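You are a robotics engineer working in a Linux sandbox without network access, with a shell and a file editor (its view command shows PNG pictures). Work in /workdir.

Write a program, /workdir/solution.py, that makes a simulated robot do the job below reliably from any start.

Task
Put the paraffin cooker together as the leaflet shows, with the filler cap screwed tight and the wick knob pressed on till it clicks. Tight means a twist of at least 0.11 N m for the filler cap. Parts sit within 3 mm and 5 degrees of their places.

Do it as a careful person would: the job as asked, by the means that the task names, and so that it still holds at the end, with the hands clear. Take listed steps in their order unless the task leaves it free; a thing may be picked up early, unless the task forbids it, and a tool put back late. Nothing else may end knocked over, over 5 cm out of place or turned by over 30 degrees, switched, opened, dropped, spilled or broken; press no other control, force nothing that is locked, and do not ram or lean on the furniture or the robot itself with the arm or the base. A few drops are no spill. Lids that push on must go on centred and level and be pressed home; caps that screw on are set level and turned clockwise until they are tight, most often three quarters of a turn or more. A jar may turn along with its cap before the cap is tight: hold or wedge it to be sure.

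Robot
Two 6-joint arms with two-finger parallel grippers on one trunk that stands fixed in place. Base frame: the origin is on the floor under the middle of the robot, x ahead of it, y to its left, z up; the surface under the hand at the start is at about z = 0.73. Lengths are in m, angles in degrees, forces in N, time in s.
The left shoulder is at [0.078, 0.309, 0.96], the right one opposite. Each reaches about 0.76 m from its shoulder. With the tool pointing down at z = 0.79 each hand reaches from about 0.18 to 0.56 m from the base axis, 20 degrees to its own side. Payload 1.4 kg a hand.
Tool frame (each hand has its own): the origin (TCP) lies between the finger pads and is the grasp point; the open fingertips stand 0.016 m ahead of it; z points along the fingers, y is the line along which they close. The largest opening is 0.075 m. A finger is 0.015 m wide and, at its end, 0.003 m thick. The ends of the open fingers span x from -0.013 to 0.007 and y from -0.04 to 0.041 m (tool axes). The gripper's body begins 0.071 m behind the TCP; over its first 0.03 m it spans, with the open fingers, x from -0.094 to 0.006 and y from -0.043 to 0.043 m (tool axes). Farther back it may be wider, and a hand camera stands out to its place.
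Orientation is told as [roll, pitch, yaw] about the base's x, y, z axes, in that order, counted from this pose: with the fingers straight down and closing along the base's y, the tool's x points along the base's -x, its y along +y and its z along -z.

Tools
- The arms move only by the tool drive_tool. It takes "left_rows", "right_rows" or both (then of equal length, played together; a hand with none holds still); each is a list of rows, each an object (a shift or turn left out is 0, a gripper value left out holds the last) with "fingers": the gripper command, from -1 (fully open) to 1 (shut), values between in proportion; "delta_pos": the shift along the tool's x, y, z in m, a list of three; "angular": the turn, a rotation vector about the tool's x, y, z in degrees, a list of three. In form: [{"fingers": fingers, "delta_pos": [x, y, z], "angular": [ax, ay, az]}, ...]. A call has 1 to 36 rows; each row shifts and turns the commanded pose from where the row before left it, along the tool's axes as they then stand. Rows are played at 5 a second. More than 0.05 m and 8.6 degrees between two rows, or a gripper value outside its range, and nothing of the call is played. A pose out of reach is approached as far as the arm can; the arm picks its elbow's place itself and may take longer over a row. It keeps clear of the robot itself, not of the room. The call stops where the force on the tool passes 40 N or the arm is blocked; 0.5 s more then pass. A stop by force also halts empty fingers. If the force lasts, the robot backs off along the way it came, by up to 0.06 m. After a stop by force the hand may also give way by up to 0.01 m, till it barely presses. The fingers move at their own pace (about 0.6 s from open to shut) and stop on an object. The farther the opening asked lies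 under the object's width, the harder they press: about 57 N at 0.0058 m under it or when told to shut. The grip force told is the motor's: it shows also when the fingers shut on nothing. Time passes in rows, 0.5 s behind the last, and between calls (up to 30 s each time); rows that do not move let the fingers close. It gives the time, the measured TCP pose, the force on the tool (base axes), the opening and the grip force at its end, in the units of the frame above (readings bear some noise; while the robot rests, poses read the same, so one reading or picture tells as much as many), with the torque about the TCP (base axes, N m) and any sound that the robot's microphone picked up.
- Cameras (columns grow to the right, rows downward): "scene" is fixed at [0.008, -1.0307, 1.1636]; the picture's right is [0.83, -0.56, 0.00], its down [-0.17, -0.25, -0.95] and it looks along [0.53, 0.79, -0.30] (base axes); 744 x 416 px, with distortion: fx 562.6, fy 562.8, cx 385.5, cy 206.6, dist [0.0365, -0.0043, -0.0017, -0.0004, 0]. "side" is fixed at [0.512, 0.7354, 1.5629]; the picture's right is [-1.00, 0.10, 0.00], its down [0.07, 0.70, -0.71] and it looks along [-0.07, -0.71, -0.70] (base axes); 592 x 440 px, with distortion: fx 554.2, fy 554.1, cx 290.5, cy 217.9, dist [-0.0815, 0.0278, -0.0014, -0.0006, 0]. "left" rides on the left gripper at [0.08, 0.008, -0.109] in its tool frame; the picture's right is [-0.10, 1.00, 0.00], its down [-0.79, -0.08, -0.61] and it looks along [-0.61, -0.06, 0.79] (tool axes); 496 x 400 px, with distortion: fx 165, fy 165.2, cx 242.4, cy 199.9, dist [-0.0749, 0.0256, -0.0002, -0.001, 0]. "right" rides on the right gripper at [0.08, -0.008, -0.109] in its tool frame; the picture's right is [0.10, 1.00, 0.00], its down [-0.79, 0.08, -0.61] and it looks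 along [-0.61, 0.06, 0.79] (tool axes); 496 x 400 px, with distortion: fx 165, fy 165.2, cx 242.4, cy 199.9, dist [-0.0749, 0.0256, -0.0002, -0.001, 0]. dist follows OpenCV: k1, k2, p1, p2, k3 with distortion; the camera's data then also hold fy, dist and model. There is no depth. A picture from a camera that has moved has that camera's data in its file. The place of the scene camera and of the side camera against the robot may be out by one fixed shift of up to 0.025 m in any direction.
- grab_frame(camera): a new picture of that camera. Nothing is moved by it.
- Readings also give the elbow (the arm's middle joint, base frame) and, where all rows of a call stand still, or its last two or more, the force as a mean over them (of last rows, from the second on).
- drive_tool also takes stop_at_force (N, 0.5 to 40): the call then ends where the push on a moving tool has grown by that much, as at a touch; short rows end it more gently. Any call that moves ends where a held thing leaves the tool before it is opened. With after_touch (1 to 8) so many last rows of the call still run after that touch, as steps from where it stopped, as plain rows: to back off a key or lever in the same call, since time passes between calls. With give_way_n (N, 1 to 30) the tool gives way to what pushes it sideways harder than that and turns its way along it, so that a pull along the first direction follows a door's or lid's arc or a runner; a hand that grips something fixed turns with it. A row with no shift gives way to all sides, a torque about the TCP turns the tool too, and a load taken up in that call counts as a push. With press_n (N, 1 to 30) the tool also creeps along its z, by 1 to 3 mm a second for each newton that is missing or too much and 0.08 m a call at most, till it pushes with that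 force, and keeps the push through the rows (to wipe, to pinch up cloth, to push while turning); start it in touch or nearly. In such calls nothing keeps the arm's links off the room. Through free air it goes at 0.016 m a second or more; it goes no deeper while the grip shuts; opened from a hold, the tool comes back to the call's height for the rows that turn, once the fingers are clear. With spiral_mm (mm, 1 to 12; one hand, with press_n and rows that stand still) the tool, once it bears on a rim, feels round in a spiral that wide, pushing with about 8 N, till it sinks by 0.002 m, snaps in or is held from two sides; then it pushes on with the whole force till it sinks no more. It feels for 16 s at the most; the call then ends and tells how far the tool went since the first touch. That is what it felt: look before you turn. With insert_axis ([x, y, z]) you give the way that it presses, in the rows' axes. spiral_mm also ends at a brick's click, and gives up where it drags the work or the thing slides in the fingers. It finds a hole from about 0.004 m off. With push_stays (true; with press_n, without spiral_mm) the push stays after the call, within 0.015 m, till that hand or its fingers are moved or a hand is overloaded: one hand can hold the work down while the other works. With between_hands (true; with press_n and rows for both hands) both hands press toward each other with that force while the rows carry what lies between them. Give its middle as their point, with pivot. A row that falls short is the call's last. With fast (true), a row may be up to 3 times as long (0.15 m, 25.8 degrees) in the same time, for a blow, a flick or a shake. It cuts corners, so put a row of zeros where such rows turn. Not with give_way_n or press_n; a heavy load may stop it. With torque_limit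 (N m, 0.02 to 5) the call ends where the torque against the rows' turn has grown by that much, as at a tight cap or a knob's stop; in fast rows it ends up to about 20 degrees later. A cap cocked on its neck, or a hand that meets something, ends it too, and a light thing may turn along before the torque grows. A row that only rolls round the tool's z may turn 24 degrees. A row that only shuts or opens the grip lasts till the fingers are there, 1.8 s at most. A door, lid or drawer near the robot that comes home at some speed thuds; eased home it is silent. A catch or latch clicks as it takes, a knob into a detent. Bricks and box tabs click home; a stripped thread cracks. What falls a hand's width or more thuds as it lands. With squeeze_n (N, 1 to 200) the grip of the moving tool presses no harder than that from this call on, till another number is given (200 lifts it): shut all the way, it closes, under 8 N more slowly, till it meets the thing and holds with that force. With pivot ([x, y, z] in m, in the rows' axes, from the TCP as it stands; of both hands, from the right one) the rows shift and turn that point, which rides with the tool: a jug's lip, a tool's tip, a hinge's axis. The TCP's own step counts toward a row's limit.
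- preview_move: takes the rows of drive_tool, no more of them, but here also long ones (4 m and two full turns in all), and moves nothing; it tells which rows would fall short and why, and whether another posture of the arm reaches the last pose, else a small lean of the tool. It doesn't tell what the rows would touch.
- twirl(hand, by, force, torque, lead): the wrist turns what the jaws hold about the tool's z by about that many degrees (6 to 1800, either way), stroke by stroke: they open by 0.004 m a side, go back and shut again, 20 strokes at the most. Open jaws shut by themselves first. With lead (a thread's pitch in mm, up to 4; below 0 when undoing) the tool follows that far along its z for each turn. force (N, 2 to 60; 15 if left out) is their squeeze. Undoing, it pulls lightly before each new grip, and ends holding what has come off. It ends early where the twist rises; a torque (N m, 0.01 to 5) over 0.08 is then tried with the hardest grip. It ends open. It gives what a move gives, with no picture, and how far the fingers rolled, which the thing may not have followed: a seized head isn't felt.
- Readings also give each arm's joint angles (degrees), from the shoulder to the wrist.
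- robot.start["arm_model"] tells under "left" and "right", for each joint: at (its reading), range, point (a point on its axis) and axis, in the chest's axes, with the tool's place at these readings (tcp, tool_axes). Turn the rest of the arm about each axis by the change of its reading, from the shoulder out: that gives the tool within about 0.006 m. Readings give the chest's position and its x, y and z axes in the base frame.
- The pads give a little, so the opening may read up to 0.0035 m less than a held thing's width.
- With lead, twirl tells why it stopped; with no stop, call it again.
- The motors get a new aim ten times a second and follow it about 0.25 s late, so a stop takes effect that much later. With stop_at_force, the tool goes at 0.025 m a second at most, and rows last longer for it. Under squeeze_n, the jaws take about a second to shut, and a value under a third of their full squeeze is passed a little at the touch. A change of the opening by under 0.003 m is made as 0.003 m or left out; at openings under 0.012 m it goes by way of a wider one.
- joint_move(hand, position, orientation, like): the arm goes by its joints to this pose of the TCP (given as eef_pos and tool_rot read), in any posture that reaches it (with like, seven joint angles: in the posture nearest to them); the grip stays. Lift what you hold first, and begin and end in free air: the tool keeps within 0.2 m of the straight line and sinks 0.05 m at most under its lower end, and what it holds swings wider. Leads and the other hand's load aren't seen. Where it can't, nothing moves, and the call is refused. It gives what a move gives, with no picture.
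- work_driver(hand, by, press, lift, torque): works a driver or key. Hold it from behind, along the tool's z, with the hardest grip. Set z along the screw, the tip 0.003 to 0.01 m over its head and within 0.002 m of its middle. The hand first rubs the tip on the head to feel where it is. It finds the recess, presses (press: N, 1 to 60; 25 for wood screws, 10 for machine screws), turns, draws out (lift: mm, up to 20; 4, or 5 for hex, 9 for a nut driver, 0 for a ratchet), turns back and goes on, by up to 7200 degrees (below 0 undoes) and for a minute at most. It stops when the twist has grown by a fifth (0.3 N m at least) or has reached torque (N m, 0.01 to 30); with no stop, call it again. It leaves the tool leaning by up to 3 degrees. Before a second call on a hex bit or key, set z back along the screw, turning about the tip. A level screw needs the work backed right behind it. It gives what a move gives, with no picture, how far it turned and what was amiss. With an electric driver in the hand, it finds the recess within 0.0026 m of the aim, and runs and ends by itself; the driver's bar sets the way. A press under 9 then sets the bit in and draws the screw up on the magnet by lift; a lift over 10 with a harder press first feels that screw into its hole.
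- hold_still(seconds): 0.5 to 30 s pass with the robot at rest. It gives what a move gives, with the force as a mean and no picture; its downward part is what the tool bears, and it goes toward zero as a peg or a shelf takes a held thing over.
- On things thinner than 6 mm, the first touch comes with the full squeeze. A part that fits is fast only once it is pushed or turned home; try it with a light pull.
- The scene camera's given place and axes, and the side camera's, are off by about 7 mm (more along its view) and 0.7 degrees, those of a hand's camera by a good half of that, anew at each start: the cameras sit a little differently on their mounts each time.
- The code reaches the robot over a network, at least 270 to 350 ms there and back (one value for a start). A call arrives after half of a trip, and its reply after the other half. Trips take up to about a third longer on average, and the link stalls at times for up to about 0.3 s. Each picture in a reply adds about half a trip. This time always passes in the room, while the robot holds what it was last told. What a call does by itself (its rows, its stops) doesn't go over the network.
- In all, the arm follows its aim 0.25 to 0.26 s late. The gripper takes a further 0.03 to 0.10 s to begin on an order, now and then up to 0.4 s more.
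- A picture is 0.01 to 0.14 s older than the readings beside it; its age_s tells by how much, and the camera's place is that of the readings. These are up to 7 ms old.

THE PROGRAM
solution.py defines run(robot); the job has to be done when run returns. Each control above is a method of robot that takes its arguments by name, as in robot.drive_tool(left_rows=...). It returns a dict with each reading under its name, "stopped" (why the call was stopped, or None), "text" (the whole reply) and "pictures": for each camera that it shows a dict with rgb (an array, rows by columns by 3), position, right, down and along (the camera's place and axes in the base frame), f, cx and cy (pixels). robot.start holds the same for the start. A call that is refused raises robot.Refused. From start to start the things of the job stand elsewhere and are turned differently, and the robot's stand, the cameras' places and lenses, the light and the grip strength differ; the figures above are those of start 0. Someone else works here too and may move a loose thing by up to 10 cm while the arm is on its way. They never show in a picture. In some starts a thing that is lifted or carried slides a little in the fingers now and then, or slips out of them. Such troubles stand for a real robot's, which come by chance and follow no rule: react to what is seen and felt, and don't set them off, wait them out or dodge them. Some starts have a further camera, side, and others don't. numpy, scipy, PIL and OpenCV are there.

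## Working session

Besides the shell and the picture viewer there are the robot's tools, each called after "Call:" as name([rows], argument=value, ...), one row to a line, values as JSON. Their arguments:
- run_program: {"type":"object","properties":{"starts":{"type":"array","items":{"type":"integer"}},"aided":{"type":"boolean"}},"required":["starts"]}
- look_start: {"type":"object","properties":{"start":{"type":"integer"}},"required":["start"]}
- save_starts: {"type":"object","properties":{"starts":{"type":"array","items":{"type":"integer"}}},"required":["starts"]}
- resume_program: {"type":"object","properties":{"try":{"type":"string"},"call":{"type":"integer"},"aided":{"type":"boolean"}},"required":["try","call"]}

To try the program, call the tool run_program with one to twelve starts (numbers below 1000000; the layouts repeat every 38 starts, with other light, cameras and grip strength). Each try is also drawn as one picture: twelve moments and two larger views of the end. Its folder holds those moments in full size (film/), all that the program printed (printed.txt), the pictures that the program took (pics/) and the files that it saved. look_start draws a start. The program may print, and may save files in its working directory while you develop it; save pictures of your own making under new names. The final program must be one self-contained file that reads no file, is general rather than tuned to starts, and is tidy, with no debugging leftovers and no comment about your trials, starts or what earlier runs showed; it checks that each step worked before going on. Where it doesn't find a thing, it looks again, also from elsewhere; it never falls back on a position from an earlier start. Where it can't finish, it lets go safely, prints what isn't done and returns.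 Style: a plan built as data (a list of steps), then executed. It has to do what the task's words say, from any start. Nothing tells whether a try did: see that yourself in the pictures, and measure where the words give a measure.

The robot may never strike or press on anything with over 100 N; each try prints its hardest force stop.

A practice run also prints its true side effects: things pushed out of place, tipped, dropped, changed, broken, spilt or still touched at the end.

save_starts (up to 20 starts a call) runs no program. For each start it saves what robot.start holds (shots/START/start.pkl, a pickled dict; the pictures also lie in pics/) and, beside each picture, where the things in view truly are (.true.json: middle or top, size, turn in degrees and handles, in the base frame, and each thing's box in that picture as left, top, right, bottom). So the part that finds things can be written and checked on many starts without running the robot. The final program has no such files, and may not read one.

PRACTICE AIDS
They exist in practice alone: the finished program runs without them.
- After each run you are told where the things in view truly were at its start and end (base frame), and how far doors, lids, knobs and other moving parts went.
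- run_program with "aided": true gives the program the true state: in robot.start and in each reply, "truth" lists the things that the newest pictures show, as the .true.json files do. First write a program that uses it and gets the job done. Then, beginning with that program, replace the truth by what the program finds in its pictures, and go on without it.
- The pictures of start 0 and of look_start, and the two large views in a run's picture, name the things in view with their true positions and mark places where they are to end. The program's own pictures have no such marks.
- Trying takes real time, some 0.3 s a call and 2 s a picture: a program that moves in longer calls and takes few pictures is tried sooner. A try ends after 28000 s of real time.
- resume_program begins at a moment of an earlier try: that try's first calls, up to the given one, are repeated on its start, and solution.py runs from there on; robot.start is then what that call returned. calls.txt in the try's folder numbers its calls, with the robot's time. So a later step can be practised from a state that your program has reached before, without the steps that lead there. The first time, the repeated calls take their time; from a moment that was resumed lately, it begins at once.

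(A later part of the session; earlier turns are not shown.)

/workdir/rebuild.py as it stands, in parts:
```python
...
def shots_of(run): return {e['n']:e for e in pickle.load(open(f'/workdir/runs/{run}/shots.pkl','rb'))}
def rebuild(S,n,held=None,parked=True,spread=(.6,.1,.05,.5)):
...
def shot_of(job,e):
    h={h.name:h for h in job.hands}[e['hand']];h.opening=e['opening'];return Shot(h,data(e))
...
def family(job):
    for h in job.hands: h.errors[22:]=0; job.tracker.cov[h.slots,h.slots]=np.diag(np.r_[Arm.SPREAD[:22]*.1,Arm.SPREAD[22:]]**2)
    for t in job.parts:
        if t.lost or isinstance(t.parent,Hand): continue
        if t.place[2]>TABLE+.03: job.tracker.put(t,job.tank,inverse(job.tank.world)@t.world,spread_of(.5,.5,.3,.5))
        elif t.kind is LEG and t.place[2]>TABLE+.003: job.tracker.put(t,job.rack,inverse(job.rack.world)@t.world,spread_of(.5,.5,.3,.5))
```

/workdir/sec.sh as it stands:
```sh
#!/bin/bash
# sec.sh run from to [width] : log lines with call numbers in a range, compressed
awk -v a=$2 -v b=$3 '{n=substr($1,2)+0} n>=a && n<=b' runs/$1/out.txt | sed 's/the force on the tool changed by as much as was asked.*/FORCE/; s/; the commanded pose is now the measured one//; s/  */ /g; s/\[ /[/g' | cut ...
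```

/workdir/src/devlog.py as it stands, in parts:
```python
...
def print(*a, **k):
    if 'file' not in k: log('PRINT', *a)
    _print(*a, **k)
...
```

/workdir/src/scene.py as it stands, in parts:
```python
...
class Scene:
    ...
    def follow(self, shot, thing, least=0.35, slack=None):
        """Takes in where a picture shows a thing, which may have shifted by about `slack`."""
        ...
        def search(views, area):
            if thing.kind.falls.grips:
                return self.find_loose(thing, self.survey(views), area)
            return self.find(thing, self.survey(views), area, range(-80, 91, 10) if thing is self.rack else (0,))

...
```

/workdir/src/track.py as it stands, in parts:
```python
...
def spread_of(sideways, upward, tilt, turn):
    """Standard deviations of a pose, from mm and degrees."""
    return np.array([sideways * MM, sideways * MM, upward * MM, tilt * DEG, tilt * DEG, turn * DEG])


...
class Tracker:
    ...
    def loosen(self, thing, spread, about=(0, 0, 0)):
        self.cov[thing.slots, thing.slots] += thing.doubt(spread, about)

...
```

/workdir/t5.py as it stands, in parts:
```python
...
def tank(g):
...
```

```bash
cd /workdir; cat show.py; cat t46.py; cat small.sh; ./sec.sh 019_start209 331 700 190 | grep -vE "look .*tank" | head -60
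```

```text
"""show.py run thing width n1 n2 ... : zoomed overlays of logged shots ('-' as thing: whole picture)"""
import sys,pickle,glob
exec(''.join(open(f'/workdir/src/{f}.py').read() for f in 'geom shape view hand parts arm track motion'.split()))
np.set_printoptions(precision=1,suppress=True,linewidth=200)
_d=open('/workdir/dev.py').read();exec(_d[_d.index('def virtual'):_d.index('def truth')])
KN={'tank':TANK,'leg rack':RACK,'filler strainer':STRAINER,'wick knob':KNOB,'filler cap':CAP,'wick carrier':CARRIER,'inner flame tube':INNER_TUBE,'outer flame tube':OUTER_TUBE,'burner jacket':JACKET,'flame spreader':SPREADER,'cooker top':TOP,'pot stand':POT_STAND,**{f'leg {i}':LEG for i in range(1,5)}}
def load(run):
    S={e['n']:e for e in pickle.load(open(f'/workdir/runs/{run}/shots.pkl','rb'))}
    for e in S.values():
        if 'png' in e: e['rgb']=cv2.imdecode(e['png'],1)
    return S
def picture(e):
    T=e['told'];return Picture(dict(rgb=e['rgb'],f=e['focal'][0],fy=e['focal'][1],cx=e['centre'][0],cy=e['centre'][1],dist=e['dist'],position=T[:3,3],right=T[:3,0],down=T[:3,1],along=T[:3,2]))
def pts(e,sp=.004):
    out=[]
    for n,W in e['things'].items():
        if n not in KN: continue
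        E=edge_points(KN[n].solids,(inverse(W)@e['cam'])[:3,3],sp);P=apply(W,E[:,:3]);k=np.ones(len(P),bool)
        for m,V in e['things'].items():
            if m!=n and m in KN and len(P): k&=~hidden(KN[m].solids,apply(inverse(V),apply(W,E[:,:3]+4e-4*E[:,6:9])),(inverse(V)@e['cam'])[:3,3])
        out.append((P[k&(apply(inverse(e['cam']),P)[:,2]>.02)],(0,255,255)))
    return out
def zoom(e,name,W,N=420,dots=True):
    p=picture(e)
    if name=='-':
        im=cv2.resize(e['rgb'][...,::-1],None,fx=1.5,fy=1.5,interpolation=cv2.INTER_CUBIC)
        for P,c in pts(e,.008) if dots else ():
            for a in (p.project(apply(inverse(e['cam']),P))+.5)*1.5-.5:
                if np.abs(a).max()<1e4: cv2.circle(im,tuple((a*16).astype(int).tolist()),10,c,-1,cv2.LINE_AA,4)
        im=im[::-1,::-1].copy()
    else:
        n=[k for k in e['things'] if name in k]
        at=apply(e['things'][n[0]],KN[n[0]].middle) if n else np.array([t['centre'] for t in e['truth'] if name in t['name']][0])
        im=virtual(p,e['cam'],at,W,N,pts(e) if dots else (),.8)
    cv2.putText(im,f"{e['n']} {e['hand']}",(3,14),0,.5,(255,255,0),1);return im
if __name__=='__main__':
    ims=[]
    for spec in sys.argv[2:]:
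        run,name,W,ns=spec.split(':');S=load(run)
        for n in ns.split(','): ims.append(zoom(S[int(n.rstrip('n'))],name,float(W)/1000,dots=not n.endswith('n')))
    grid(ims,int(sys.argv[1]))
"""t46.py run name width n.. : crops at the true place, or the best views if no n"""
import sys
exec(open('show.py').read().split("if __name__")[0])
ims=[]
for spec in sys.argv[2:]:
    run,name,W,n0,n1,k=spec.split(':');S=load(run);c=[]
    for n,e in S.items():
        t=[t for t in e['truth'] if name in t['name']]
        if int(n0)<=n<=int(n1) and t and 'cam' in e:
            at=np.array(t[0]['centre']);X=apply(inverse(e['cam']),at);p=picture(e)
            if X[2]>0 and p.inside(p.project(X),25) and p.project(X)[1]<260: c.append((np.linalg.norm(X),n,at))
    for d,n,at in sorted(c,key=lambda x:x[0])[:int(k)]:
        im=virtual(picture(S[n]),S[n]['cam'],at,float(W)/1000,300,(),.8);cv2.putText(im,f'{n} {d:.2f}',(3,14),0,.5,(255,255,0),1);ims.append(im)
grid(ims,int(sys.argv[1]))
#!/bin/bash
python3 -c "
import cv2;im=cv2.imread('/workdir/v/a.png');k=min(1,${1:-1100}/im.shape[1]);cv2.imwrite('/workdir/v/a.png',cv2.resize(im,None,fx=k,fy=k,interpolation=cv2.INTER_AREA))"
[331] seen [0.68, 0.11]
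[331] TRUE flame spreader [0. 2.] 147 tilt 0 yaw 131.0 tank[1,0,0]/1
[331] == put in leg 1 t 625 real 1003
[331] take leg 1 right lean 62 yaw 45 cost 4.2
[334] look 334 right leg1:57/0.71/1.0 leg1~:57/0.70/0.6 top:28/0.74/0.8
[337] look 337 right leg1:56/0.73/1.1 leg1~:56/0.75/1.0 top:66/0.63/0.5
[341] taken [94.2 0.6 57.7] lag [-0.4 0.5 0.3] F [2.9 4.8 -0.7] Mz 0.05 open 10.8 leg1[-2,1,37]
[341] set_down tank [56.5 -56.5 0. ]
[358] let_go [58. -54.3 48.2] tilt [-0.1 -0.9] yaw 0 lag [0.2 0.5 3.6] F [-5.1 -1.9 6.4] Mz 0.03 open 10.8
[362] seen [0.72, 0.57]
[362] TRUE leg 1 [56. -57.] 50 tilt 0 yaw -1.0 tank[1,-1,0]/-0
[362] == put in leg 2 t 677 real 1083
[362] take leg 2 left lean 54 yaw 0 cost 3.5
[366] look 366 left leg2:56/0.63/1.8 leg2~:56/0.63/1.5 top:152/0.60/2.2
[369] look 369 left leg2:56/0.64/1.6 leg2~:56/0.64/0.5 top:171/0.54/2.0
[373] taken [87.6 -0.7 70.6] lag [0.6 0.2 0.5] F [0. 0.4 0.4] Mz -0.03 open 10.8 leg2[-1,0,37]
[373] set_down tank [-56.5 -56.5 0. ]
[386] touch [-56.8 -57.2 72. ] tilt [-0.1 0. ] yaw -45 lag [-0.1 0.4 4. ] F [-2.4 1.8 4. ] Mz 0.02 open 10.8
[386] rim [-59.1 -54.9 74.8] tilt [-0.1 -0. ] yaw -45 lag [-0.1 0.4 4. ] F [-2.4 1.8 4. ] Mz 0.02 open 10.8
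[397] touch [-56.4 -57. 72.7] tilt [-0.1 0.1] yaw -45 lag [0.3 -0.3 4.6] F [-1.1 1.3 5.7] Mz -0.03 open 10.8
[397] rim [-58. -54.8 74.8] tilt [0.4 -0.3] yaw -45 lag [0.3 -0.3 4.6] F [-1.1 1.3 5.7] Mz -0.03 open 10.8
[408] touch [-56.6 -56.7 72.6] tilt [-0.3 0. ] yaw -45 lag [0.2 0.3 4.5] F [-2. 0.7 5. ] Mz -0.02 open 10.8
[408] rim [-58.1 -54. 74.8] tilt [0.7 -1. ] yaw -45 lag [0.2 0.3 4.5] F [-2. 0.7 5. ] Mz -0.02 open 10.8
[417] touch [-55.2 -59.2 77.5] tilt [-0.4 0.5] yaw -45 lag [1. -0.4 3.9] F [0.6 -0.7 0.3] Mz -0.04 open 10.8
[417] rim [-52.7 -61.6 75.2] tilt [-0.7 0.8] yaw -45 lag [1. -0.4 3.9] F [0.6 -0.7 0.3] Mz -0.04 open 10.8
[428] touch [-56.7 -57.9 72.1] tilt [-0.3 0.1] yaw -45 lag [0.5 -0.4 4. ] F [-3.2 3.7 3.9] Mz 0.03 open 10.8
[428] rim [-58.7 -54.6 74.7] tilt [-0.2 0.1] yaw -45 lag [0.5 -0.4 4. ] F [-3.2 3.7 3.9] Mz 0.03 open 10.8
[437] touch [-54.2 -58. 77.7] tilt [-0.4 0.8] yaw -45 lag [0.9 -1.8 4. ] F [-0.4 0.1 1.9] Mz -0.01 open 10.8
[437] rim [-51.7 -60.5 75.3] tilt [-0.5 0.9] yaw -45 lag [0.9 -1.8 4. ] F [-0.4 0.1 1.9] Mz -0.01 open 10.8
[448] touch [-56.5 -57.6 72.2] tilt [-0.2 0. ] yaw -45 lag [-0.5 -0.1 4.1] F [-2.3 3.4 4.6] Mz 0.00 open 10.8
[448] rim [-58.4 -54.5 74.7] tilt [-0.3 0.1] yaw -45 lag [-0.5 -0.1 4.1] F [-2.3 3.4 4.6] Mz 0.00 open 10.8
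[458] touch [-56.6 -56.2 76. ] tilt [-0.3 0.6] yaw -45 lag [1.6 -0.1 5.1] F [-3.2 1.8 5.2] Mz 0.00 open 10.8
[458] rim [-55.6 -57.1 75.1] tilt [-0.3 0.6] yaw -45 lag [1.6 -0.1 5.1] F [-3.2 1.8 5.2] Mz 0.00 open 10.8
[467] touch [-54.3 -60.6 77. ] tilt [-0.4 0.3] yaw -45 lag [0.1 -1.5 3.5] F [0. -0.1 0.9] Mz -0.03 open 10.8
[467] rim [-52.3 -62.5 75.2] tilt [-0.4 0.3] yaw -45 lag [0.1 -1.5 3.5] F [0. -0.1 0.9] Mz -0.03 open 10.8
[478] touch [-57.8 -57.5 72.5] tilt [-0.2 -0. ] yaw -45 lag [0.3 -0.9 4.4] F [-2. 2.5 4. ] Mz -0.01 open 10.8
[478] rim [-59.7 -54.7 74.8] tilt [-0.3 0. ] yaw -45 lag [0.3 -0.9 4.4] F [-2. 2.5 4. ] Mz -0.01 open 10.8
[487] touch [-53.3 -59.1 77.7] tilt [-0.3 0.7] yaw -45 lag [0.9 -2.3 4.1] F [0.3 -0.6 1.2] Mz 0.04 open 10.8
[487] rim [-50.8 -61.8 75.3] tilt [-0.3 0.7] yaw -45 lag [0.9 -2.3 4.1] F [0.3 -0.6 1.2] Mz 0.04 open 10.8
[491] PRINT put in leg 2: the leg 2 does not go into its place; trying again
[491] set_down leg rack [-67.5 0. 0. ]
[493] look 493 left legra:87/0.40/2.2 legra~:89/0.43/0.8 leg2:56/0.70/1.4 leg2~:56/0.70/0.5 top:174/0.60/3.4
[497] set_down leg rack [-22.5 0. 0. ]
[497] look 497 left legra:96/0.29/0.4 legra~:100/0.42/0.9 top:179/0.61/3.3
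[499] look 499 left legra:82/0.37/1.5 legra~:82/0.50/0.8 leg2:56/0.56/0.8 leg2~:56/0.56/0.5 top:140/0.55/1.5
[502] look 502 left legra:90/0.42/2.6 legra~:89/0.43/1.0 top:150/0.54/0.9
[509] touch [46.6 381.5 25.8] tilt [-1. 0.2] yaw -4 lag [1.6 -1.2 4.1] F [-5. -0.4 7.5] Mz -0.04 open 10.8
[509] rim [43.5 382.3 28. ] tilt [-0.9 0.2] yaw -4 lag [1.6 -1.2 4.1] F [-5. -0.4 7.5] Mz -0.04 open 10.8
[512] look 512 left legra:79/0.41/1.9 legra~:81/0.45/0.6 leg2:56/0.68/3.0 leg2~:56/0.69/0.8 top:137/0.54/1.8
[514] look 514 left legra:88/0.42/2.8 legra~:88/0.44/0.7 top:141/0.53/2.4
[527] touch [50.5 381.6 8.9] tilt [-1.8 0.2] yaw -4 lag [4.6 -0.9 6.7] F [-3.6 0.4 4.9] Mz 0.01 open 10.8
[527] let_go [50.5 381.6 8.9] tilt [-1.8 0.2] yaw -4 lag [4.6 -0.9 6.7] F [-3.6 0.4 4.9] Mz 0.01 open 10.8
[530] LOOK FOR leg rack
[537] found [0.5 0.2 0.7] 
[537] take leg 2 left lean 54 yaw 0 cost 3.5
[537] look 537 left legra:74/0.56/0.5 legra:104/0.47/0.9 legra:102/0.60/0.7 legra:74/0.56/0.5 legra:104/0.47/2.5 legra:101/0.61/1.3 legra:102/0.45/1.8 legra:101/0.45/1.9
[540] look 540 left leg2:56/0.58/1.2 leg2~:56/0.61/1.5 top:142/0.59/2.4
[543] look 543 left leg2:56/0.58/1.6 leg2~:56/0.61/0.8 top:170/0.54/0.7
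[547] taken [88.4 -0.4 70.4] lag [-0.4 -0. -1.6] F [0.4 0.5 -0.4] Mz -0.02 open 10.5 leg2[-2,-1,35]
[547] set_down tank [-56.5 -56.5 0. ]
```

```bash
cd /workdir; python3 show.py 3 019_start203:"leg 1":150:512,522,525n 019_start209:"leg 2":150:$(grep -oE "look 3(7[5-9]|8[0-9]|9[0-9]) " runs/019_start209/out.txt | awk '{print $2}' | head -3 | paste -sd,); ./sec.sh 019_start209 373 392 190; ./sec.sh 019_start209 547 700 170 | grep -vE "look |rim" | head -30
```

```text
[373] taken [87.6 -0.7 70.6] lag [0.6 0.2 0.5] F [0. 0.4 0.4] Mz -0.03 open 10.8 leg2[-1,0,37]
[373] set_down tank [-56.5 -56.5 0. ]
[375] look 375 left tank:116/0.65/2.1 tank~:117/0.62/2.0 leg2:60/0.64/0.8 leg2~:59/0.65/0.7
[379] look 379 left tank:106/0.66/1.8 tank~:108/0.66/0.5
[386] touch [-56.8 -57.2 72. ] tilt [-0.1 0. ] yaw -45 lag [-0.1 0.4 4. ] F [-2.4 1.8 4. ] Mz 0.02 open 10.8
[386] rim [-59.1 -54.9 74.8] tilt [-0.1 -0. ] yaw -45 lag [-0.1 0.4 4. ] F [-2.4 1.8 4. ] Mz 0.02 open 10.8
[388] look 388 left tank:110/0.65/0.8 tank~:110/0.66/0.6 leg2:60/0.53/1.8 leg2~:60/0.67/1.3
[390] look 390 left tank:110/0.65/4.5 tank~:115/0.67/1.5
[547] taken [88.4 -0.4 70.4] lag [-0.4 -0. -1.6] F [0.4 0.5 -0.4] Mz -0.02 open 10.5 leg2[-2,-1,35]
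[547] set_down tank [-56.5 -56.5 0. ]
[561] touch [-55.3 -58.5 70.4] tilt [-0.3 0.4] yaw -45 lag [0.7 -0.8 6.2] F [-1.9 2.7 6.8] Mz 0.00 open 10.8
[571] touch [-54.2 -61.1 79.4] tilt [-0.6 1.2] yaw -45 lag [2. -3.5 5.9] F [0.7 -2.1 2.6] Mz -0.03 open 10.8
[582] touch [-55.6 -57.4 72.1] tilt [0.2 0.2] yaw -45 lag [0. -0.4 4.1] F [-1.8 0.5 4.9] Mz 0.00 open 10.8
[591] touch [-54.8 -58.2 77.5] tilt [-0.1 0.3] yaw -45 lag [0. -0.4 4.1] F [-0.3 -0.1 1.4] Mz -0.01 open 10.8
[601] touch [-55.5 -59.4 74.4] tilt [-0.4 0.4] yaw -45 lag [0.8 -1.4 3.7] F [-0.9 0.3 0. ] Mz -0.03 open 10.8
[611] touch [-54.1 -58.7 75.3] tilt [-0.1 0.5] yaw -45 lag [1.3 -1.5 4.6] F [0.3 -1.3 1.4] Mz 0.00 open 10.8
[621] touch [-55.1 -58.9 75.4] tilt [-0.3 0.6] yaw -45 lag [0.7 -1.5 4.6] F [0.6 0.1 1. ] Mz -0.02 open 10.8
[631] touch [-57.3 -56.8 74.6] tilt [-0.1 0.5] yaw -45 lag [0.7 -1.2 3.9] F [-0.1 -0.7 1.2] Mz 0.03 open 10.8
[648] let_go [-52.6 -60.4 50.1] tilt [-0.5 0.8] yaw -45 lag [1.2 -1.5 5.4] F [0.5 -0.6 -0.3] Mz -0.02 open 10.8
[652] seen [0.23, 0.18]
[652] PRINT put in leg 2: the leg 2 is not seen in its place; trying again
[652] LOOK FOR leg 2
[669] inspect leg 2 True 0.31/0 0.53/90 [565. -347. 6.] t90 h90 true [545. -202. 112.] t0
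[669] found [0.6 -0.4 0.7] leg2[20,-207,-44]
[669] tip leg 2 [564.5 -409.3 736.1] tilt 90 to 180 at [-56.5 -56.5 0. ] leg2[20,-207,-44] t 1114 real 1698
[669] tip leg 2 [564.5 -409.3 736.1] tilt 90 to 90 at [340. -330. 0.] leg2[20,-207,-44] t 1114 real 1699
[669] take leg 2 right lean 11 yaw 0 cost 4.1
[678] PRINT put in leg 2: the fingers missed the leg 2; trying again
[681] tip leg 2 [567.2 -409.4 735.4] tilt 90 to None leg2[22,-207,-45] t 1140 real 1721
[681] tip leg 2 [567.2 -409.4 735.4] tilt 90 to 90 at [340. -330. 0.] leg2[22,-207,-45] t 1140 real 1722
[681] tip leg 2 [567.2 -409.4 735.4] tilt 90 to None leg2[22,-207,-45] t 1140 real 1722
[681] tip leg 2 [567.2 -409.4 735.4] tilt 90 to None leg2[22,-207,-45] t 1140 real 1722
[681] take leg 2 right lean 11 yaw 0 cost 13.1
[690] PRINT put in leg 2: the fingers missed the leg 2; trying again
[693] tip leg 2 [568.3 -406.5 735.4] tilt 90 to None leg2[23,-205,-45] t 1157 real 1737
[693] tip leg 2 [568.3 -406.5 735.4] tilt 90 to None leg2[23,-205,-45] t 1157 real 1737
[693] tip leg 2 [568.3 -406.5 735.4] tilt 90 to None leg2[23,-205,-45] t 1157 real 1737
[693] tip leg 2 [568.3 -406.5 735.4] tilt 90 to None leg2[23,-205,-45] t 1157 real 1737
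```

View /workdir/v/a.png

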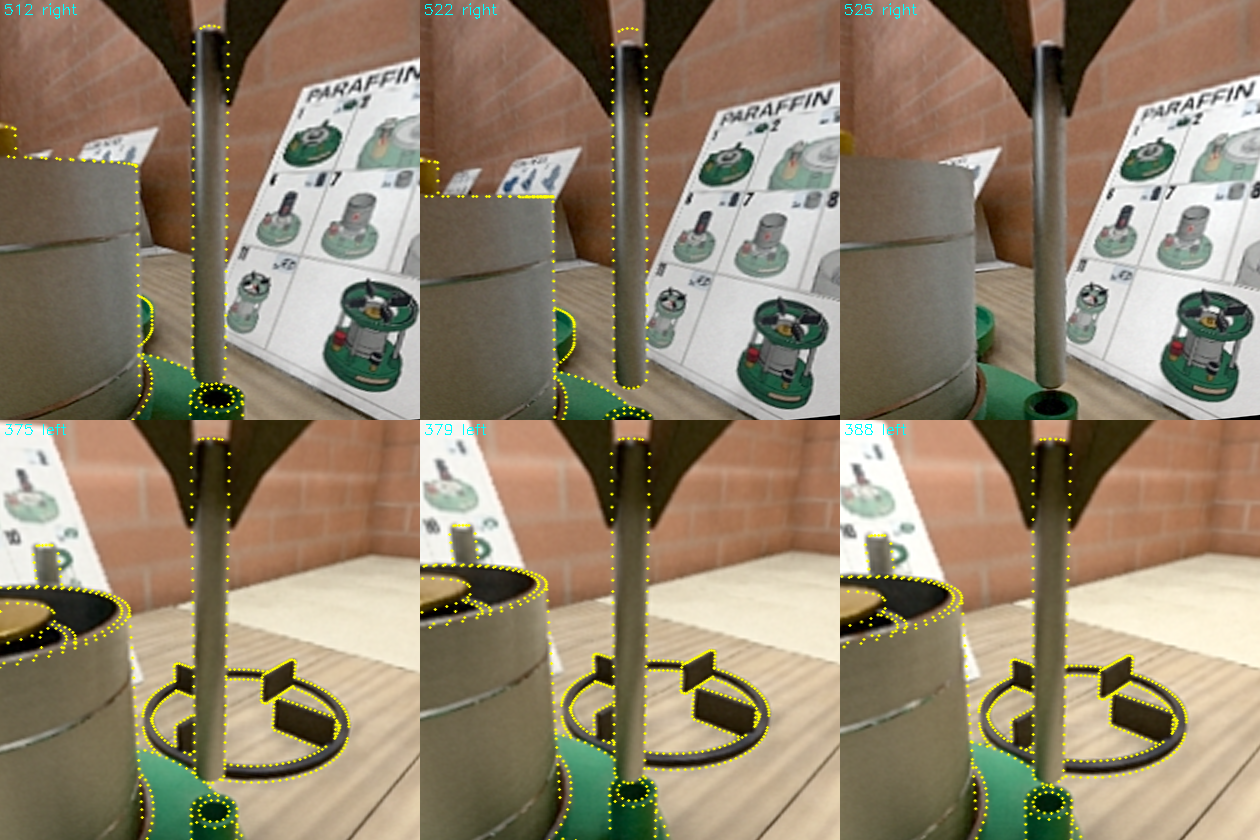

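```bash
cd /workdir; cat > t55.py <<'E'
"""probe statistics: t55.py runprefix..."""
import re,sys,glob,collections
R=collections.defaultdict(list)
for f in sorted(g for p in sys.argv[1:] for g in glob.glob(f'runs/{p}*/out.txt')):
    part=None;cur=None
    for l in open(f):
        m=re.search(r'take (.*) (left|right) lean (-?\d+)',l)
        if m: part,lean=m[1],int(m[3])
        if ' set_down tank' in l: cur=[];R[part.rstrip(' 1234')].append((f[5:-8].replace('_start','/'),lean,cur))
        elif ' set_down' in l: cur=None
        m=re.search(r'touch \[([^\]]*)\]',l)
        if m: z=float(m[1].split()[2])
        if '   rim' in l and cur is not None: cur.append(z)
for p,L in R.items():
    print(p,len(L),'first',sum(not c for _,_,c in L),' '.join(f"{r[4:]}@{a}:"+','.join(f'{x:.0f}' for x in c[:5])+('+' if len(c)>5 else '') for r,a,c in L if c)[:900])
E
python3 t55.py 019 017
```

```text
filler strainer 22 first 22 
wick knob 23 first 16 100@42:84,88 101@28:86 43@42:80 201@28:85 203@35:83,87,86,86,86+ 206@48:84,87 216@48:83,86,86,86,86+
filler cap 22 first 21 52@28:78
wick carrier 22 first 20 100@35:73 203@28:73
inner flame tube 24 first 17 100@28:88,88 107@42:88 107@42:90 43@20:88,88 52@48:88,89 211@35:86,89,87,88,88+ 219@10:87
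outer flame tube 23 first 19 61@35:73,71,72,70,70+ 65@42:73,73 202@20:77,71,77,74,74+ 219@20:71,72
burner jacket 21 first 21 
flame spreader 20 first 20 
leg 114 first 68 100@35:55 101@48:54 107@62:55 61@70:72,55 83@35:76 199@42:76 199@42:74,76 201@48:72,77,72,78 202@42:66,77 203@70:72,77,73,75,74+ 203@70:75,75,75,75,75+ 203@70:71,72,76,74,75+ 203@70:75,75,75,75,75+ 203@70:75,75,75,75,75+ 203@70:74,74,75,75,75+ 203@70:75,75,75,75,75+ 203@70:74,76,75,75,75+ 203@70:75,75,75,75,75+ 203@70:75,75,75,75,75+ 203@70:75,75,75,75,75+ 203@70:73,75,75,75,75+ 203@70:75,75,75,75,75+ 203@70:76,75,75,75,76+ 203@70:75,75,75,75,75+ 203@70:72,76,75,75,76+ 203@70:74,74,74,75,75+ 203@70:75,75,75,75,75+ 203@70:73,76,74,76,75+ 203@70:76,75,75,75,75+ 203@70:76,75,75,75,75+ 203@70:73,76,75,76,75+ 203@70:75,75,75,75,75+ 203@70:76,76,75,75,75+ 203@70:73,76,75,75,75+ 203@70:76,75,75,75,75+ 203@70:75,75,75,75,74+ 203@70:72,76,75,75,75+ 203@70:75,75,75,76,75+ 203@70:74,75,75,75,75+ 203@62:72,77,73,77,74+ 206@70:72,77,72,78,74+ 208@54:72 209@54:72,73,73,78,72+ 209@54:70,79,72,78,74+ 21
cooker top 31 first 30 219@35:176,176,176,175,175+
pot stand 18 first 18 
```

```bash
cd /workdir; cat > t56.py <<'E'
"""pot stand against the top in the last pictures"""
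exec(open('rebuild.py').read())
import re
for s in (199,201,202,203,206,208,211,216,219,223,225):
    run=f'019_start{s}';S=shots_of(run);ns=sorted(k for k in S if 'cam' in S[k])[-3:];o=[]
    for n in ns:
        job,hand,T=rebuild(S,n);family(job);p,top=T['pot stand'],T['cooker top'];shot=shot_of(job,S[n]);b=(p.place-job.tank.place)*1000
        job.tracker.loosen(job.tank,spread_of(2,1,.3,1));job.tracker.loosen(p,spread_of(2.5,0.5*(n!=ns[-1]),.5*(n!=ns[-1]),1))
        f=[job.follow(shot,x) for x in (top,job.tank,p)]
        o.append(f"{b[:2].round(1)}>{((p.place-top.place)*1000)[:2].round(1)} "+'/'.join(f'{x.quality:.2f}'[1:] for x in f))
    tr={t['name']:np.array(t['centre']) for t in S[ns[-1]]['truth']}
    print(s,' | '.join(o),'TRUE',((tr['pot stand']-tr['cooker top'])*1000)[:2].round(1),((tr['pot stand']-tr['cooker tank'])*1000)[:2].round(1))
E
OMP_NUM_THREADS=1 python3 t56.py | sed 's/  */ /g; s/\[ /[/g'
```

```text
199 [-6.8 0.1]>[-5.9 0.8] .57/.50/.56 | [0.5 0.3]>[1.2 1.2] .56/.49/.54 | [0.1 0.3]>[3. -0.] .55/.44/.48 TRUE [2. 0.] [2. 0.]
201 [-2.9 -2.1]>[-2.9 -2.3] .44/.00/.55 | [0.3 -1. ]>[1.3 -2.1] .64/.00/.51 | [-0. 0.2]>[2.7 0.4] .39/.00/.45 TRUE [3. 1.] [3. 1.]
202 [-1.7 1.2]>[-3. 1.3] .57/.00/.60 | [-0.1 -0.6]>[-1.1 -0. ] .65/.00/.56 | [0.2 0.4]>[-1.7 -0.5] .55/.00/.46 TRUE [-3. -1.] [-2. 0.]
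203 [-4.9 -1.5]>[-4.2 -1.6] .64/.57/.55 | [-0.1 1. ]>[0.6 1.3] .61/.58/.51 | [0.3 1.1]>[2.7 1.7] .62/.52/.44 TRUE [1. 2.] [2. 2.]
206 [-7.9 0.3]>[-7.4 0.3] .57/.49/.54 | [-0.5 1. ]>[-0.3 0.7] .56/.53/.49 | [-0.1 0.4]>[3.1 0.6] .56/.42/.50 TRUE [2. 1.] [3. 0.]
208 [-1.6 1. ]>[-1.7 1. ] .48/.00/.62 | [-0. -0.6]>[0.5 0.1] .62/.00/.56 | [0.2 0.2]>[-0.7 -0.4] .46/.00/.45 TRUE [0. -1.] [0. 0.]
211 [-6.8 -0.7]>[-6.1 -1.4] .53/.44/.54 | [-0.5 1.7]>[-0.4 2.1] .53/.47/.50 | [0.5 0.3]>[3.5 -0.5] .53/.38/.49 TRUE [2. 0.] [2. 0.]
216 [-4.3 -2.8]>[-3.9 -3.5] .61/.50/.54 | [-0.1 -0.3]>[-0. -0.2] .60/.48/.46 | [0.3 -0. ]>[-0.2 -1.1] .61/.52/.47 TRUE [-1. -1.] [0. -1.]
219 [-3.8 -1. ]>[-4.4 -1.1] .53/.00/.60 | [0.9 0.4]>[0.5 0.7] .63/.00/.57 | [0.2 0.5]>[1.5 -0.2] .49/.00/.44 TRUE [1. 0.] [1. 0.]
223 [-3.3 0.1]>[-3.2 0.3] .55/.00/.54 | [0.6 -0.5]>[0.4 0.6] .62/.00/.50 | [-0. 0.3]>[0.3 0.6] .30/.00/.48 TRUE [2. 2.] [2. 2.]
225 [-5.3 -2.6]>[-4.4 -2.5] .62/.52/.55 | [-0.2 0.7]>[0.7 0.7] .61/.51/.51 | [0.1 0.2]>[-0.1 1.4] .63/.54/.45 TRUE [-2. 2.] [-1. 2.]
```

```bash
cd /workdir; for s in 201 216 211; do echo "-- $s"; awk '/== put in cooker top/{f=1} /== put in pot stand/{f=0} f' runs/019_start$s/out.txt | sed 's/  */ /g; s/\[ /[/g' | cut -c1-165 | head -34; done
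```

```text
-- 201
[522] == put in cooker top t 913 real 1468
[522] take cooker top right lean 35 yaw 0 cost 3.4
[526] look 526 right top:210/0.61/1.7 top~:210/0.61/1.0 tank:53/0.56/2.0
[529] look 529 right top:176/0.51/2.7 top~:176/0.52/0.8 tank:41/0.46/0.7
[533] taken [10.5 77. 19.5] lag [-2.3 -2.3 -0.4] F [-1.1 -1.7 -2.5] Mz 0.01 open 42.8 top[-2,-3,10]/0
[533] set_down tank [0. 0. 0.]
[534] SAYS stopped in row 4 (right hand): the held thing left the tool; the commanded pose is now the measured one
[534] PRINT put in cooker top: the cooker top slipped out of the fingers; trying again
[534] LOOK FOR cooker top
[543] found [0.5 0.1 0.7] top[1,-2,0]/-2
[543] take cooker top right lean 35 yaw 0 cost 3.4
[543] look 543 left top:183/0.65/1.6 top:181/0.65/0.9 top:178/0.63/1.8
[547] look 547 right top:209/0.58/1.8 top~:209/0.58/1.1 tank:56/0.58/1.5
[550] look 550 right top:178/0.53/2.4 top~:178/0.53/0.6 tank:39/0.46/0.8
[554] taken [8.9 76.9 19.8] lag [-2.9 -3.6 -0.8] F [1.3 1.5 -3.4] Mz -0.01 open 42.8 top[-2,-5,10]/-2
[554] set_down tank [0. 0. 0.]
[556] look 556 right tank:161/0.53/1.1 tank~:162/0.53/0.5 top:164/0.42/2.5 top~:164/0.42/0.9 stand:231/0.72/1.0
[560] look 560 left tank:108/0.56/1.1 tank~:103/0.54/0.8 top:138/0.64/1.4
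[564] look 564 right tank:149/0.51/2.5 tank~:149/0.52/0.7 stand:242/0.72/2.0
[573] let_go [3.9 1.1 163.8] tilt [-0.9 -0.1] yaw 0 lag [3. 1.5 5.6] F [-1.5 -0.3 8.3] Mz 0.19 open 42.8
[578] seen [0.46, 0.37]
[578] look 578 right tank:24/0.65/1.2 tank~:24/0.67/0.5 top:204/0.37/10.2 top:199/0.46/3.1
[578] TRUE cooker top [0. 0.] 163 tilt 0 yaw 0.0 tank[0,-2,0]/-1
-- 216
[565] == put in cooker top t 960 real 1556
[565] take cooker top right lean 35 yaw 45 cost 3.3
[569] look 569 right top:190/0.56/1.7 top~:190/0.56/1.1
[573] look 573 right top:166/0.46/0.8 top~:166/0.47/0.5
[577] taken [8.7 -76.9 20.1] lag [-1.9 0.5 -1. ] F [0. -0.7 -2.7] Mz -0.01 open 42.6 top[-1,0,11]/6
[577] set_down tank [0. 0. 0.]
[579] look 579 right tank:91/0.46/2.1 tank~:87/0.46/1.1 top:162/0.09/3.1 top~:172/0.43/3.0
[583] look 583 left tank:118/0.54/1.4 tank~:110/0.55/0.8
[585] look 585 left tank:151/0.58/1.0 tank~:142/0.57/0.6
[587] look 587 left tank:100/0.55/0.8 tank~:92/0.54/0.9
[589] PRINT put in cooker top: the top's sockets are not to be seen; trying again
[589] set_down None [310. 30. 0.]
[589] look 589 left tank:137/0.57/0.9 tank~:137/0.57/0.7
[592] look 592 right top:173/0.50/9.4 top~:173/0.50/2.9
[600] let_go [-138.9 244.9 -0.2] tilt [-1.1 -1.1] yaw -49 lag [3.7 4.9 3.1] F [-1. -0.8 2.5] Mz -0.02 open 42.2
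[604] take cooker top right lean 20 yaw 75 cost 3.0
[607] look 607 right top:205/0.56/1.0 top~:203/0.57/1.1 tank:91/0.61/1.3
[610] look 610 right top:175/0.44/0.8 top~:175/0.44/0.3 tank:73/0.58/1.6
[613] SAYS stopped in row 4 (right hand): the held thing left the tool; the commanded pose is now the measured one
[613] PRINT put in cooker top: the cooker top slipped out of the fingers; trying again
[613] LOOK FOR cooker top
[621] found [0.3 0. 0.7] top[-1,1,0]/22
[621] take cooker top right lean 20 yaw 60 cost 3.1
[621] look 621 left top:161/0.72/1.6 top:157/0.69/1.1 top:172/0.69/1.2
[625] look 625 right top:204/0.57/1.9 top~:205/0.57/1.5 tank:16/0.28/0.5
[628] look 628 right top:171/0.47/0.8 top~:174/0.47/0.5 tank:13/0.10/0.1
[632] taken [4.8 77.1 20.8] lag [0.4 -1.5 0.1] F [-0.8 -0.8 -2.9] Mz 0.01 open 41.3 top[1,-2,12]/22
[632] set_down tank [0. 0. 0.]
[634] look 634 right tank:126/0.51/0.9 tank~:125/0.52/0.9 top:163/0.50/1.8 top~:161/0.49/0.5
[638] look 638 left tank:108/0.59/1.0 tank~:112/0.59/0.7 top:138/0.67/1.8
[643] look 643 right tank:112/0.58/1.3 tank~:111/0.58/0.7
[653] let_go [3. 0.7 163.7] tilt [-0.8 0.1] yaw -90 lag [2.9 1.3 5.6] F [0.4 -0.4 11.7] Mz 0.05 open 41.3
[658] seen [0.52, 0.37]
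[658] look 658 right tank:53/0.55/1.4 tank~:53/0.55/0.6 top:206/0.37/9.1 top:211/0.52/2.6
-- 211
[623] == put in cooker top t 1043 real 1670
[623] take cooker top right lean 48 yaw 60 cost 4.0
[628] look 628 right top:189/0.53/3.1 top~:189/0.53/1.4
[632] look 632 right top:77/0.43/0.8 top~:77/0.44/0.8
[637] taken [12.7 -76.9 17.7] lag [-3. -1.9 -1.5] F [-1.4 -1. -3. ] Mz -0.01 open 41.8 top[-2,-3,10]/2
[637] set_down tank [0. 0. 0.]
[639] look 639 right tank:67/0.56/1.8 tank~:62/0.56/0.8 top:76/0.40/5.4 top~:145/0.21/2.2
[644] look 644 left tank:113/0.50/1.8 tank~:111/0.52/0.9
[646] look 646 left tank:141/0.57/0.8 tank~:142/0.58/0.4
[648] look 648 left tank:78/0.55/1.0 tank~:74/0.56/0.6
[650] PRINT put in cooker top: the top's sockets are not to be seen; trying again
[650] set_down None [400. 120. 0.]
[650] look 650 left tank:77/0.55/2.3 tank~:78/0.56/0.9
[653] look 653 right top:76/0.43/5.0 top~:76/0.53/2.0
[660] touch [-147.2 229.8 -0.9] tilt [-0.8 -0.7] yaw 31 lag [2. 3.7 3.7] F [-0.6 -1.4 0. ] Mz -0.01 open 41.5
[660] let_go [-147.2 229.8 -0.9] tilt [-0.8 -0.7] yaw 31 lag [2. 3.7 3.7] F [-0.6 -1.4 0. ] Mz -0.01 open 41.5
[664] take cooker top right lean 35 yaw 0 cost 3.4
[667] look 667 right top:194/0.54/1.4 top~:192/0.53/1.3 tank:85/0.58/2.3
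[670] look 670 right top:165/0.47/1.3 top~:165/0.48/1.0 tank:58/0.54/1.4
[674] taken [10.3 77. 19.7] lag [-2. -2.4 0.7] F [1. 1.4 -3.3] Mz 0.02 open 41.8 top[-2,-3,12]/26
[674] set_down tank [0. 0. 0.]
[676] look 676 right tank:151/0.51/1.2 tank~:154/0.51/0.8 top:154/0.35/1.3 top~:160/0.26/0.9 stand:207/0.69/1.2
[680] look 680 left tank:100/0.64/1.5 tank~:104/0.63/0.5 top:132/0.64/2.1
[685] look 685 right tank:101/0.48/1.4 tank~:100/0.49/0.8 stand:32/0.73/0.6
[695] let_go [1.5 0.4 163.5] tilt [-0.7 -0.4] yaw 0 lag [1.3 1.9 5.5] F [-3.1 -0.9 1.6] Mz 0.07 open 41.5
[700] seen [0.42, 0.34]
[700] look 700 right tank:28/0.52/0.5 tank~:29/0.49/0.9 top:191/0.34/9.4 top:190/0.42/2.8
[700] TRUE cooker top [0. 0.] 163 tilt 0 yaw 0.0 tank[0,1,0]/0
```

```bash
cd /workdir; f(){ awk -v a="$2" '$0 ~ "== put in " a {f=1;next} /== /{f=0} f' runs/019_start$1/out.txt | grep -E "take |touch|let_go" | sed 's/  */ /g; s/\[ /[/g; s/ Mz.*//; s/yaw -*[0-9]* lag/lag/' | cut -c1-125 | head -$3; }; f 203 "wick knob" 7; f 206 "wick knob" 5; f 216 "wick knob" 9; f 211 inner 9; f 202 outer 9; f 219 outer 5; f 219 "cooker top" 6
```

```text
[61] take wick knob right lean 35 yaw 60 cost 2.6
[82] touch [-76.9 -0.4 82.6] tilt [0.1 -0.1] lag [0.3 -0.6 3.6] F [-6.4 -0.6 12.2]
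[92] touch [-74.7 0.7 86.7] tilt [-0.5 -0. ] lag [2.6 1.5 5.1] F [-3.9 -0.4 9.9]
[102] touch [-73.8 0.9 85.8] tilt [-0.8 -0.4] lag [4. 1.2 4.3] F [-2.3 -0.6 10.2]
[112] touch [-75.5 -0.3 85.6] tilt [-0.1 0.1] lag [0.1 -0.2 4. ] F [-5. -1.3 11.3]
[122] touch [-76.8 -1.6 85.7] tilt [0. 0.] lag [0.7 -0.5 4.1] F [-5.3 -1.5 10.1]
[132] touch [-73.5 1.6 86.3] tilt [-0.7 -0.2] lag [2.7 1.5 4.8] F [-2. -0.6 6.4]
[62] take wick knob right lean 48 yaw 60 cost 3.4
[84] touch [-72.3 2. 84. ] tilt [-1. -0.6] lag [4.2 1.9 4.9] F [-3.6 -0.8 6. ]
[94] touch [-72.5 2.7 86.8] tilt [-1.3 -0.9] lag [4.3 2.1 5. ] F [-2. -1.3 6. ]
[109] let_go [-72.7 2.2 72.4] tilt [-1.4 -0.8] lag [4.8 1.8 5.2] F [-4.3 -1.4 7.8]
[61] take wick knob left lean 48 yaw 300 cost 4.8
[82] touch [-75.4 -0.8 83.2] tilt [-0.5 -0.1] lag [0.7 -0. 4.1] F [-2. 2.6 5.7]
[93] touch [-75.4 -2.1 86.2] tilt [-0.6 0.6] lag [1.4 -2. 4.5] F [-0.5 -0.1 3.4]
[103] touch [-76.4 0.9 85.8] tilt [-0.6 0.1] lag [0.9 0.4 4.1] F [-1.5 1.9 5.3]
[113] touch [-75.3 -1.5 85.5] tilt [-0.3 -0.1] lag [0.7 -0.6 3.8] F [-1.9 4. 4.5]
[123] touch [-76.4 -0.9 86.4] tilt [-0.3 0.2] lag [0.4 -0. 4.6] F [-0.9 1.4 4.4]
[134] touch [-75.4 -1.1 84.9] tilt [-0.6 0.5] lag [1. -1.6 5.7] F [-3.5 2.1 6.7]
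[144] touch [-75.1 -2.4 86.2] tilt [-0.4 0.5] lag [1.9 -1.4 4.4] F [-2.2 1.6 1.6]
[159] let_go [-77.9 -1.4 72.5] tilt [-0.4 0.8] lag [1. -1.9 5.3] F [-1.3 0.1 5.5]
[236] take inner flame tube right lean 35 yaw 345 cost 1.8
[258] touch [1.9 0.3 86.4] tilt [-0.5 -0.2] lag [1.1 0.3 5.3] F [-2.3 -1.4 10.6]
[267] touch [1.7 0.6 89.2] tilt [-0.6 -0.1] lag [1.5 0.1 4.2] F [0. 0.1 4.1]
[277] touch [3.4 1.6 87.4] tilt [-0.7 -0.8] lag [3.4 1.9 6.2] F [-2.7 -1.4 4.7]
[287] touch [3.7 3. 87.8] tilt [-0.8 -0.6] lag [2.5 0.9 6.6] F [-4. -2. 6.6]
[297] touch [4.2 0.3 87.9] tilt [-0.8 -0.5] lag [2.4 1.1 6.7] F [-2.3 -0.9 7.4]
[307] touch [4.5 3.7 87.8] tilt [-0.9 -0.6] lag [4.2 2.4 6.7] F [-3.8 -1.5 6.4]
[317] touch [4.1 1.4 87.7] tilt [-0.9 -0.5] lag [3.9 0.5 6.5] F [-3.8 -2.6 6.1]
[328] touch [1.5 1.5 87.5] tilt [-0.8 -0.3] lag [2.1 0.9 6.4] F [-3.8 -1.6 5.2]
[264] take outer flame tube right lean 20 yaw 285 cost 1.7
[285] touch [2.4 1.8 77. ] tilt [-0.1 -0.3] lag [-0.1 0.1 4.6] F [-1.9 -0.1 12.6]
[297] touch [0.3 -0.2 70.6] tilt [-0.5 -0.4] lag [2.4 0.3 3.5] F [-2.8 -0.7 8.6]
[306] touch [-1.1 -1. 76.7] tilt [0.2 0.3] lag [-0.7 -2.5 4.4] F [-2.6 -0.3 13.3]
[316] touch [1.3 1.2 74.3] tilt [0.2 -0.1] lag [-2.1 -0.8 4.7] F [-2.6 -0.6 11. ]
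[326] touch [1.5 -0.7 74. ] tilt [-0.4 -0.1] lag [0.8 0.2 4.3] F [-1.3 -0.8 9.6]
[336] touch [-1.1 1. 73.9] tilt [0. 0.2] lag [-0.1 -0.1 4.2] F [-2.1 -1.2 8.7]
[346] touch [2.2 1.5 73.3] tilt [-0.5 -0.2] lag [1.4 0.4 3.5] F [-0.1 -0.1 9.7]
[359] let_go [-1.4 -1.5 66.3] tilt [-0.1 0. ] lag [-0.4 0. 5.3] F [-5.2 -3.7 17.3]
[263] take outer flame tube right lean 20 yaw 330 cost 1.7
[284] touch [4.1 3. 71.3] tilt [-0.7 -0.3] lag [1.6 1.3 4.3] F [-0.4 0.3 6.9]
[295] touch [5.9 2.2 71.8] tilt [-1. -0.5] lag [3.7 0.5 4.7] F [0.3 0.1 5.6]
[308] touch [-1.3 -1.4 68.9] tilt [-0.1 0. ] lag [-1.2 -2. 7.9] F [-4.8 -3.4 18.4]
[308] let_go [-1.3 -1.4 68.9] tilt [-0.1 0. ] lag [-1.2 -2. 7.9] F [-4.8 -3.4 18.4]
[493] take cooker top right lean 35 yaw 15 cost 3.4
[520] touch [4.2 2.7 175.7] tilt [-0.9 -0.7] lag [3.2 3.2 4.3] F [-0.3 -0.6 3.6]
[530] touch [3.4 2.3 175.6] tilt [-0.7 -0.7] lag [3. 2.6 4.1] F [-0.9 -0.3 2.1]
[540] touch [3.4 2. 175.6] tilt [-0.8 -0.7] lag [4.1 2.4 4.1] F [0.4 -0.2 2.4]
[550] touch [4.9 2.9 175.4] tilt [-1. -0.9] lag [3.4 2.3 3.7] F [0.5 -0.4 2.8]
[560] touch [3.7 0.7 175. ] tilt [-0.6 -0.6] lag [3.4 2.4 3.5] F [0.6 -0.4 2.2]
```

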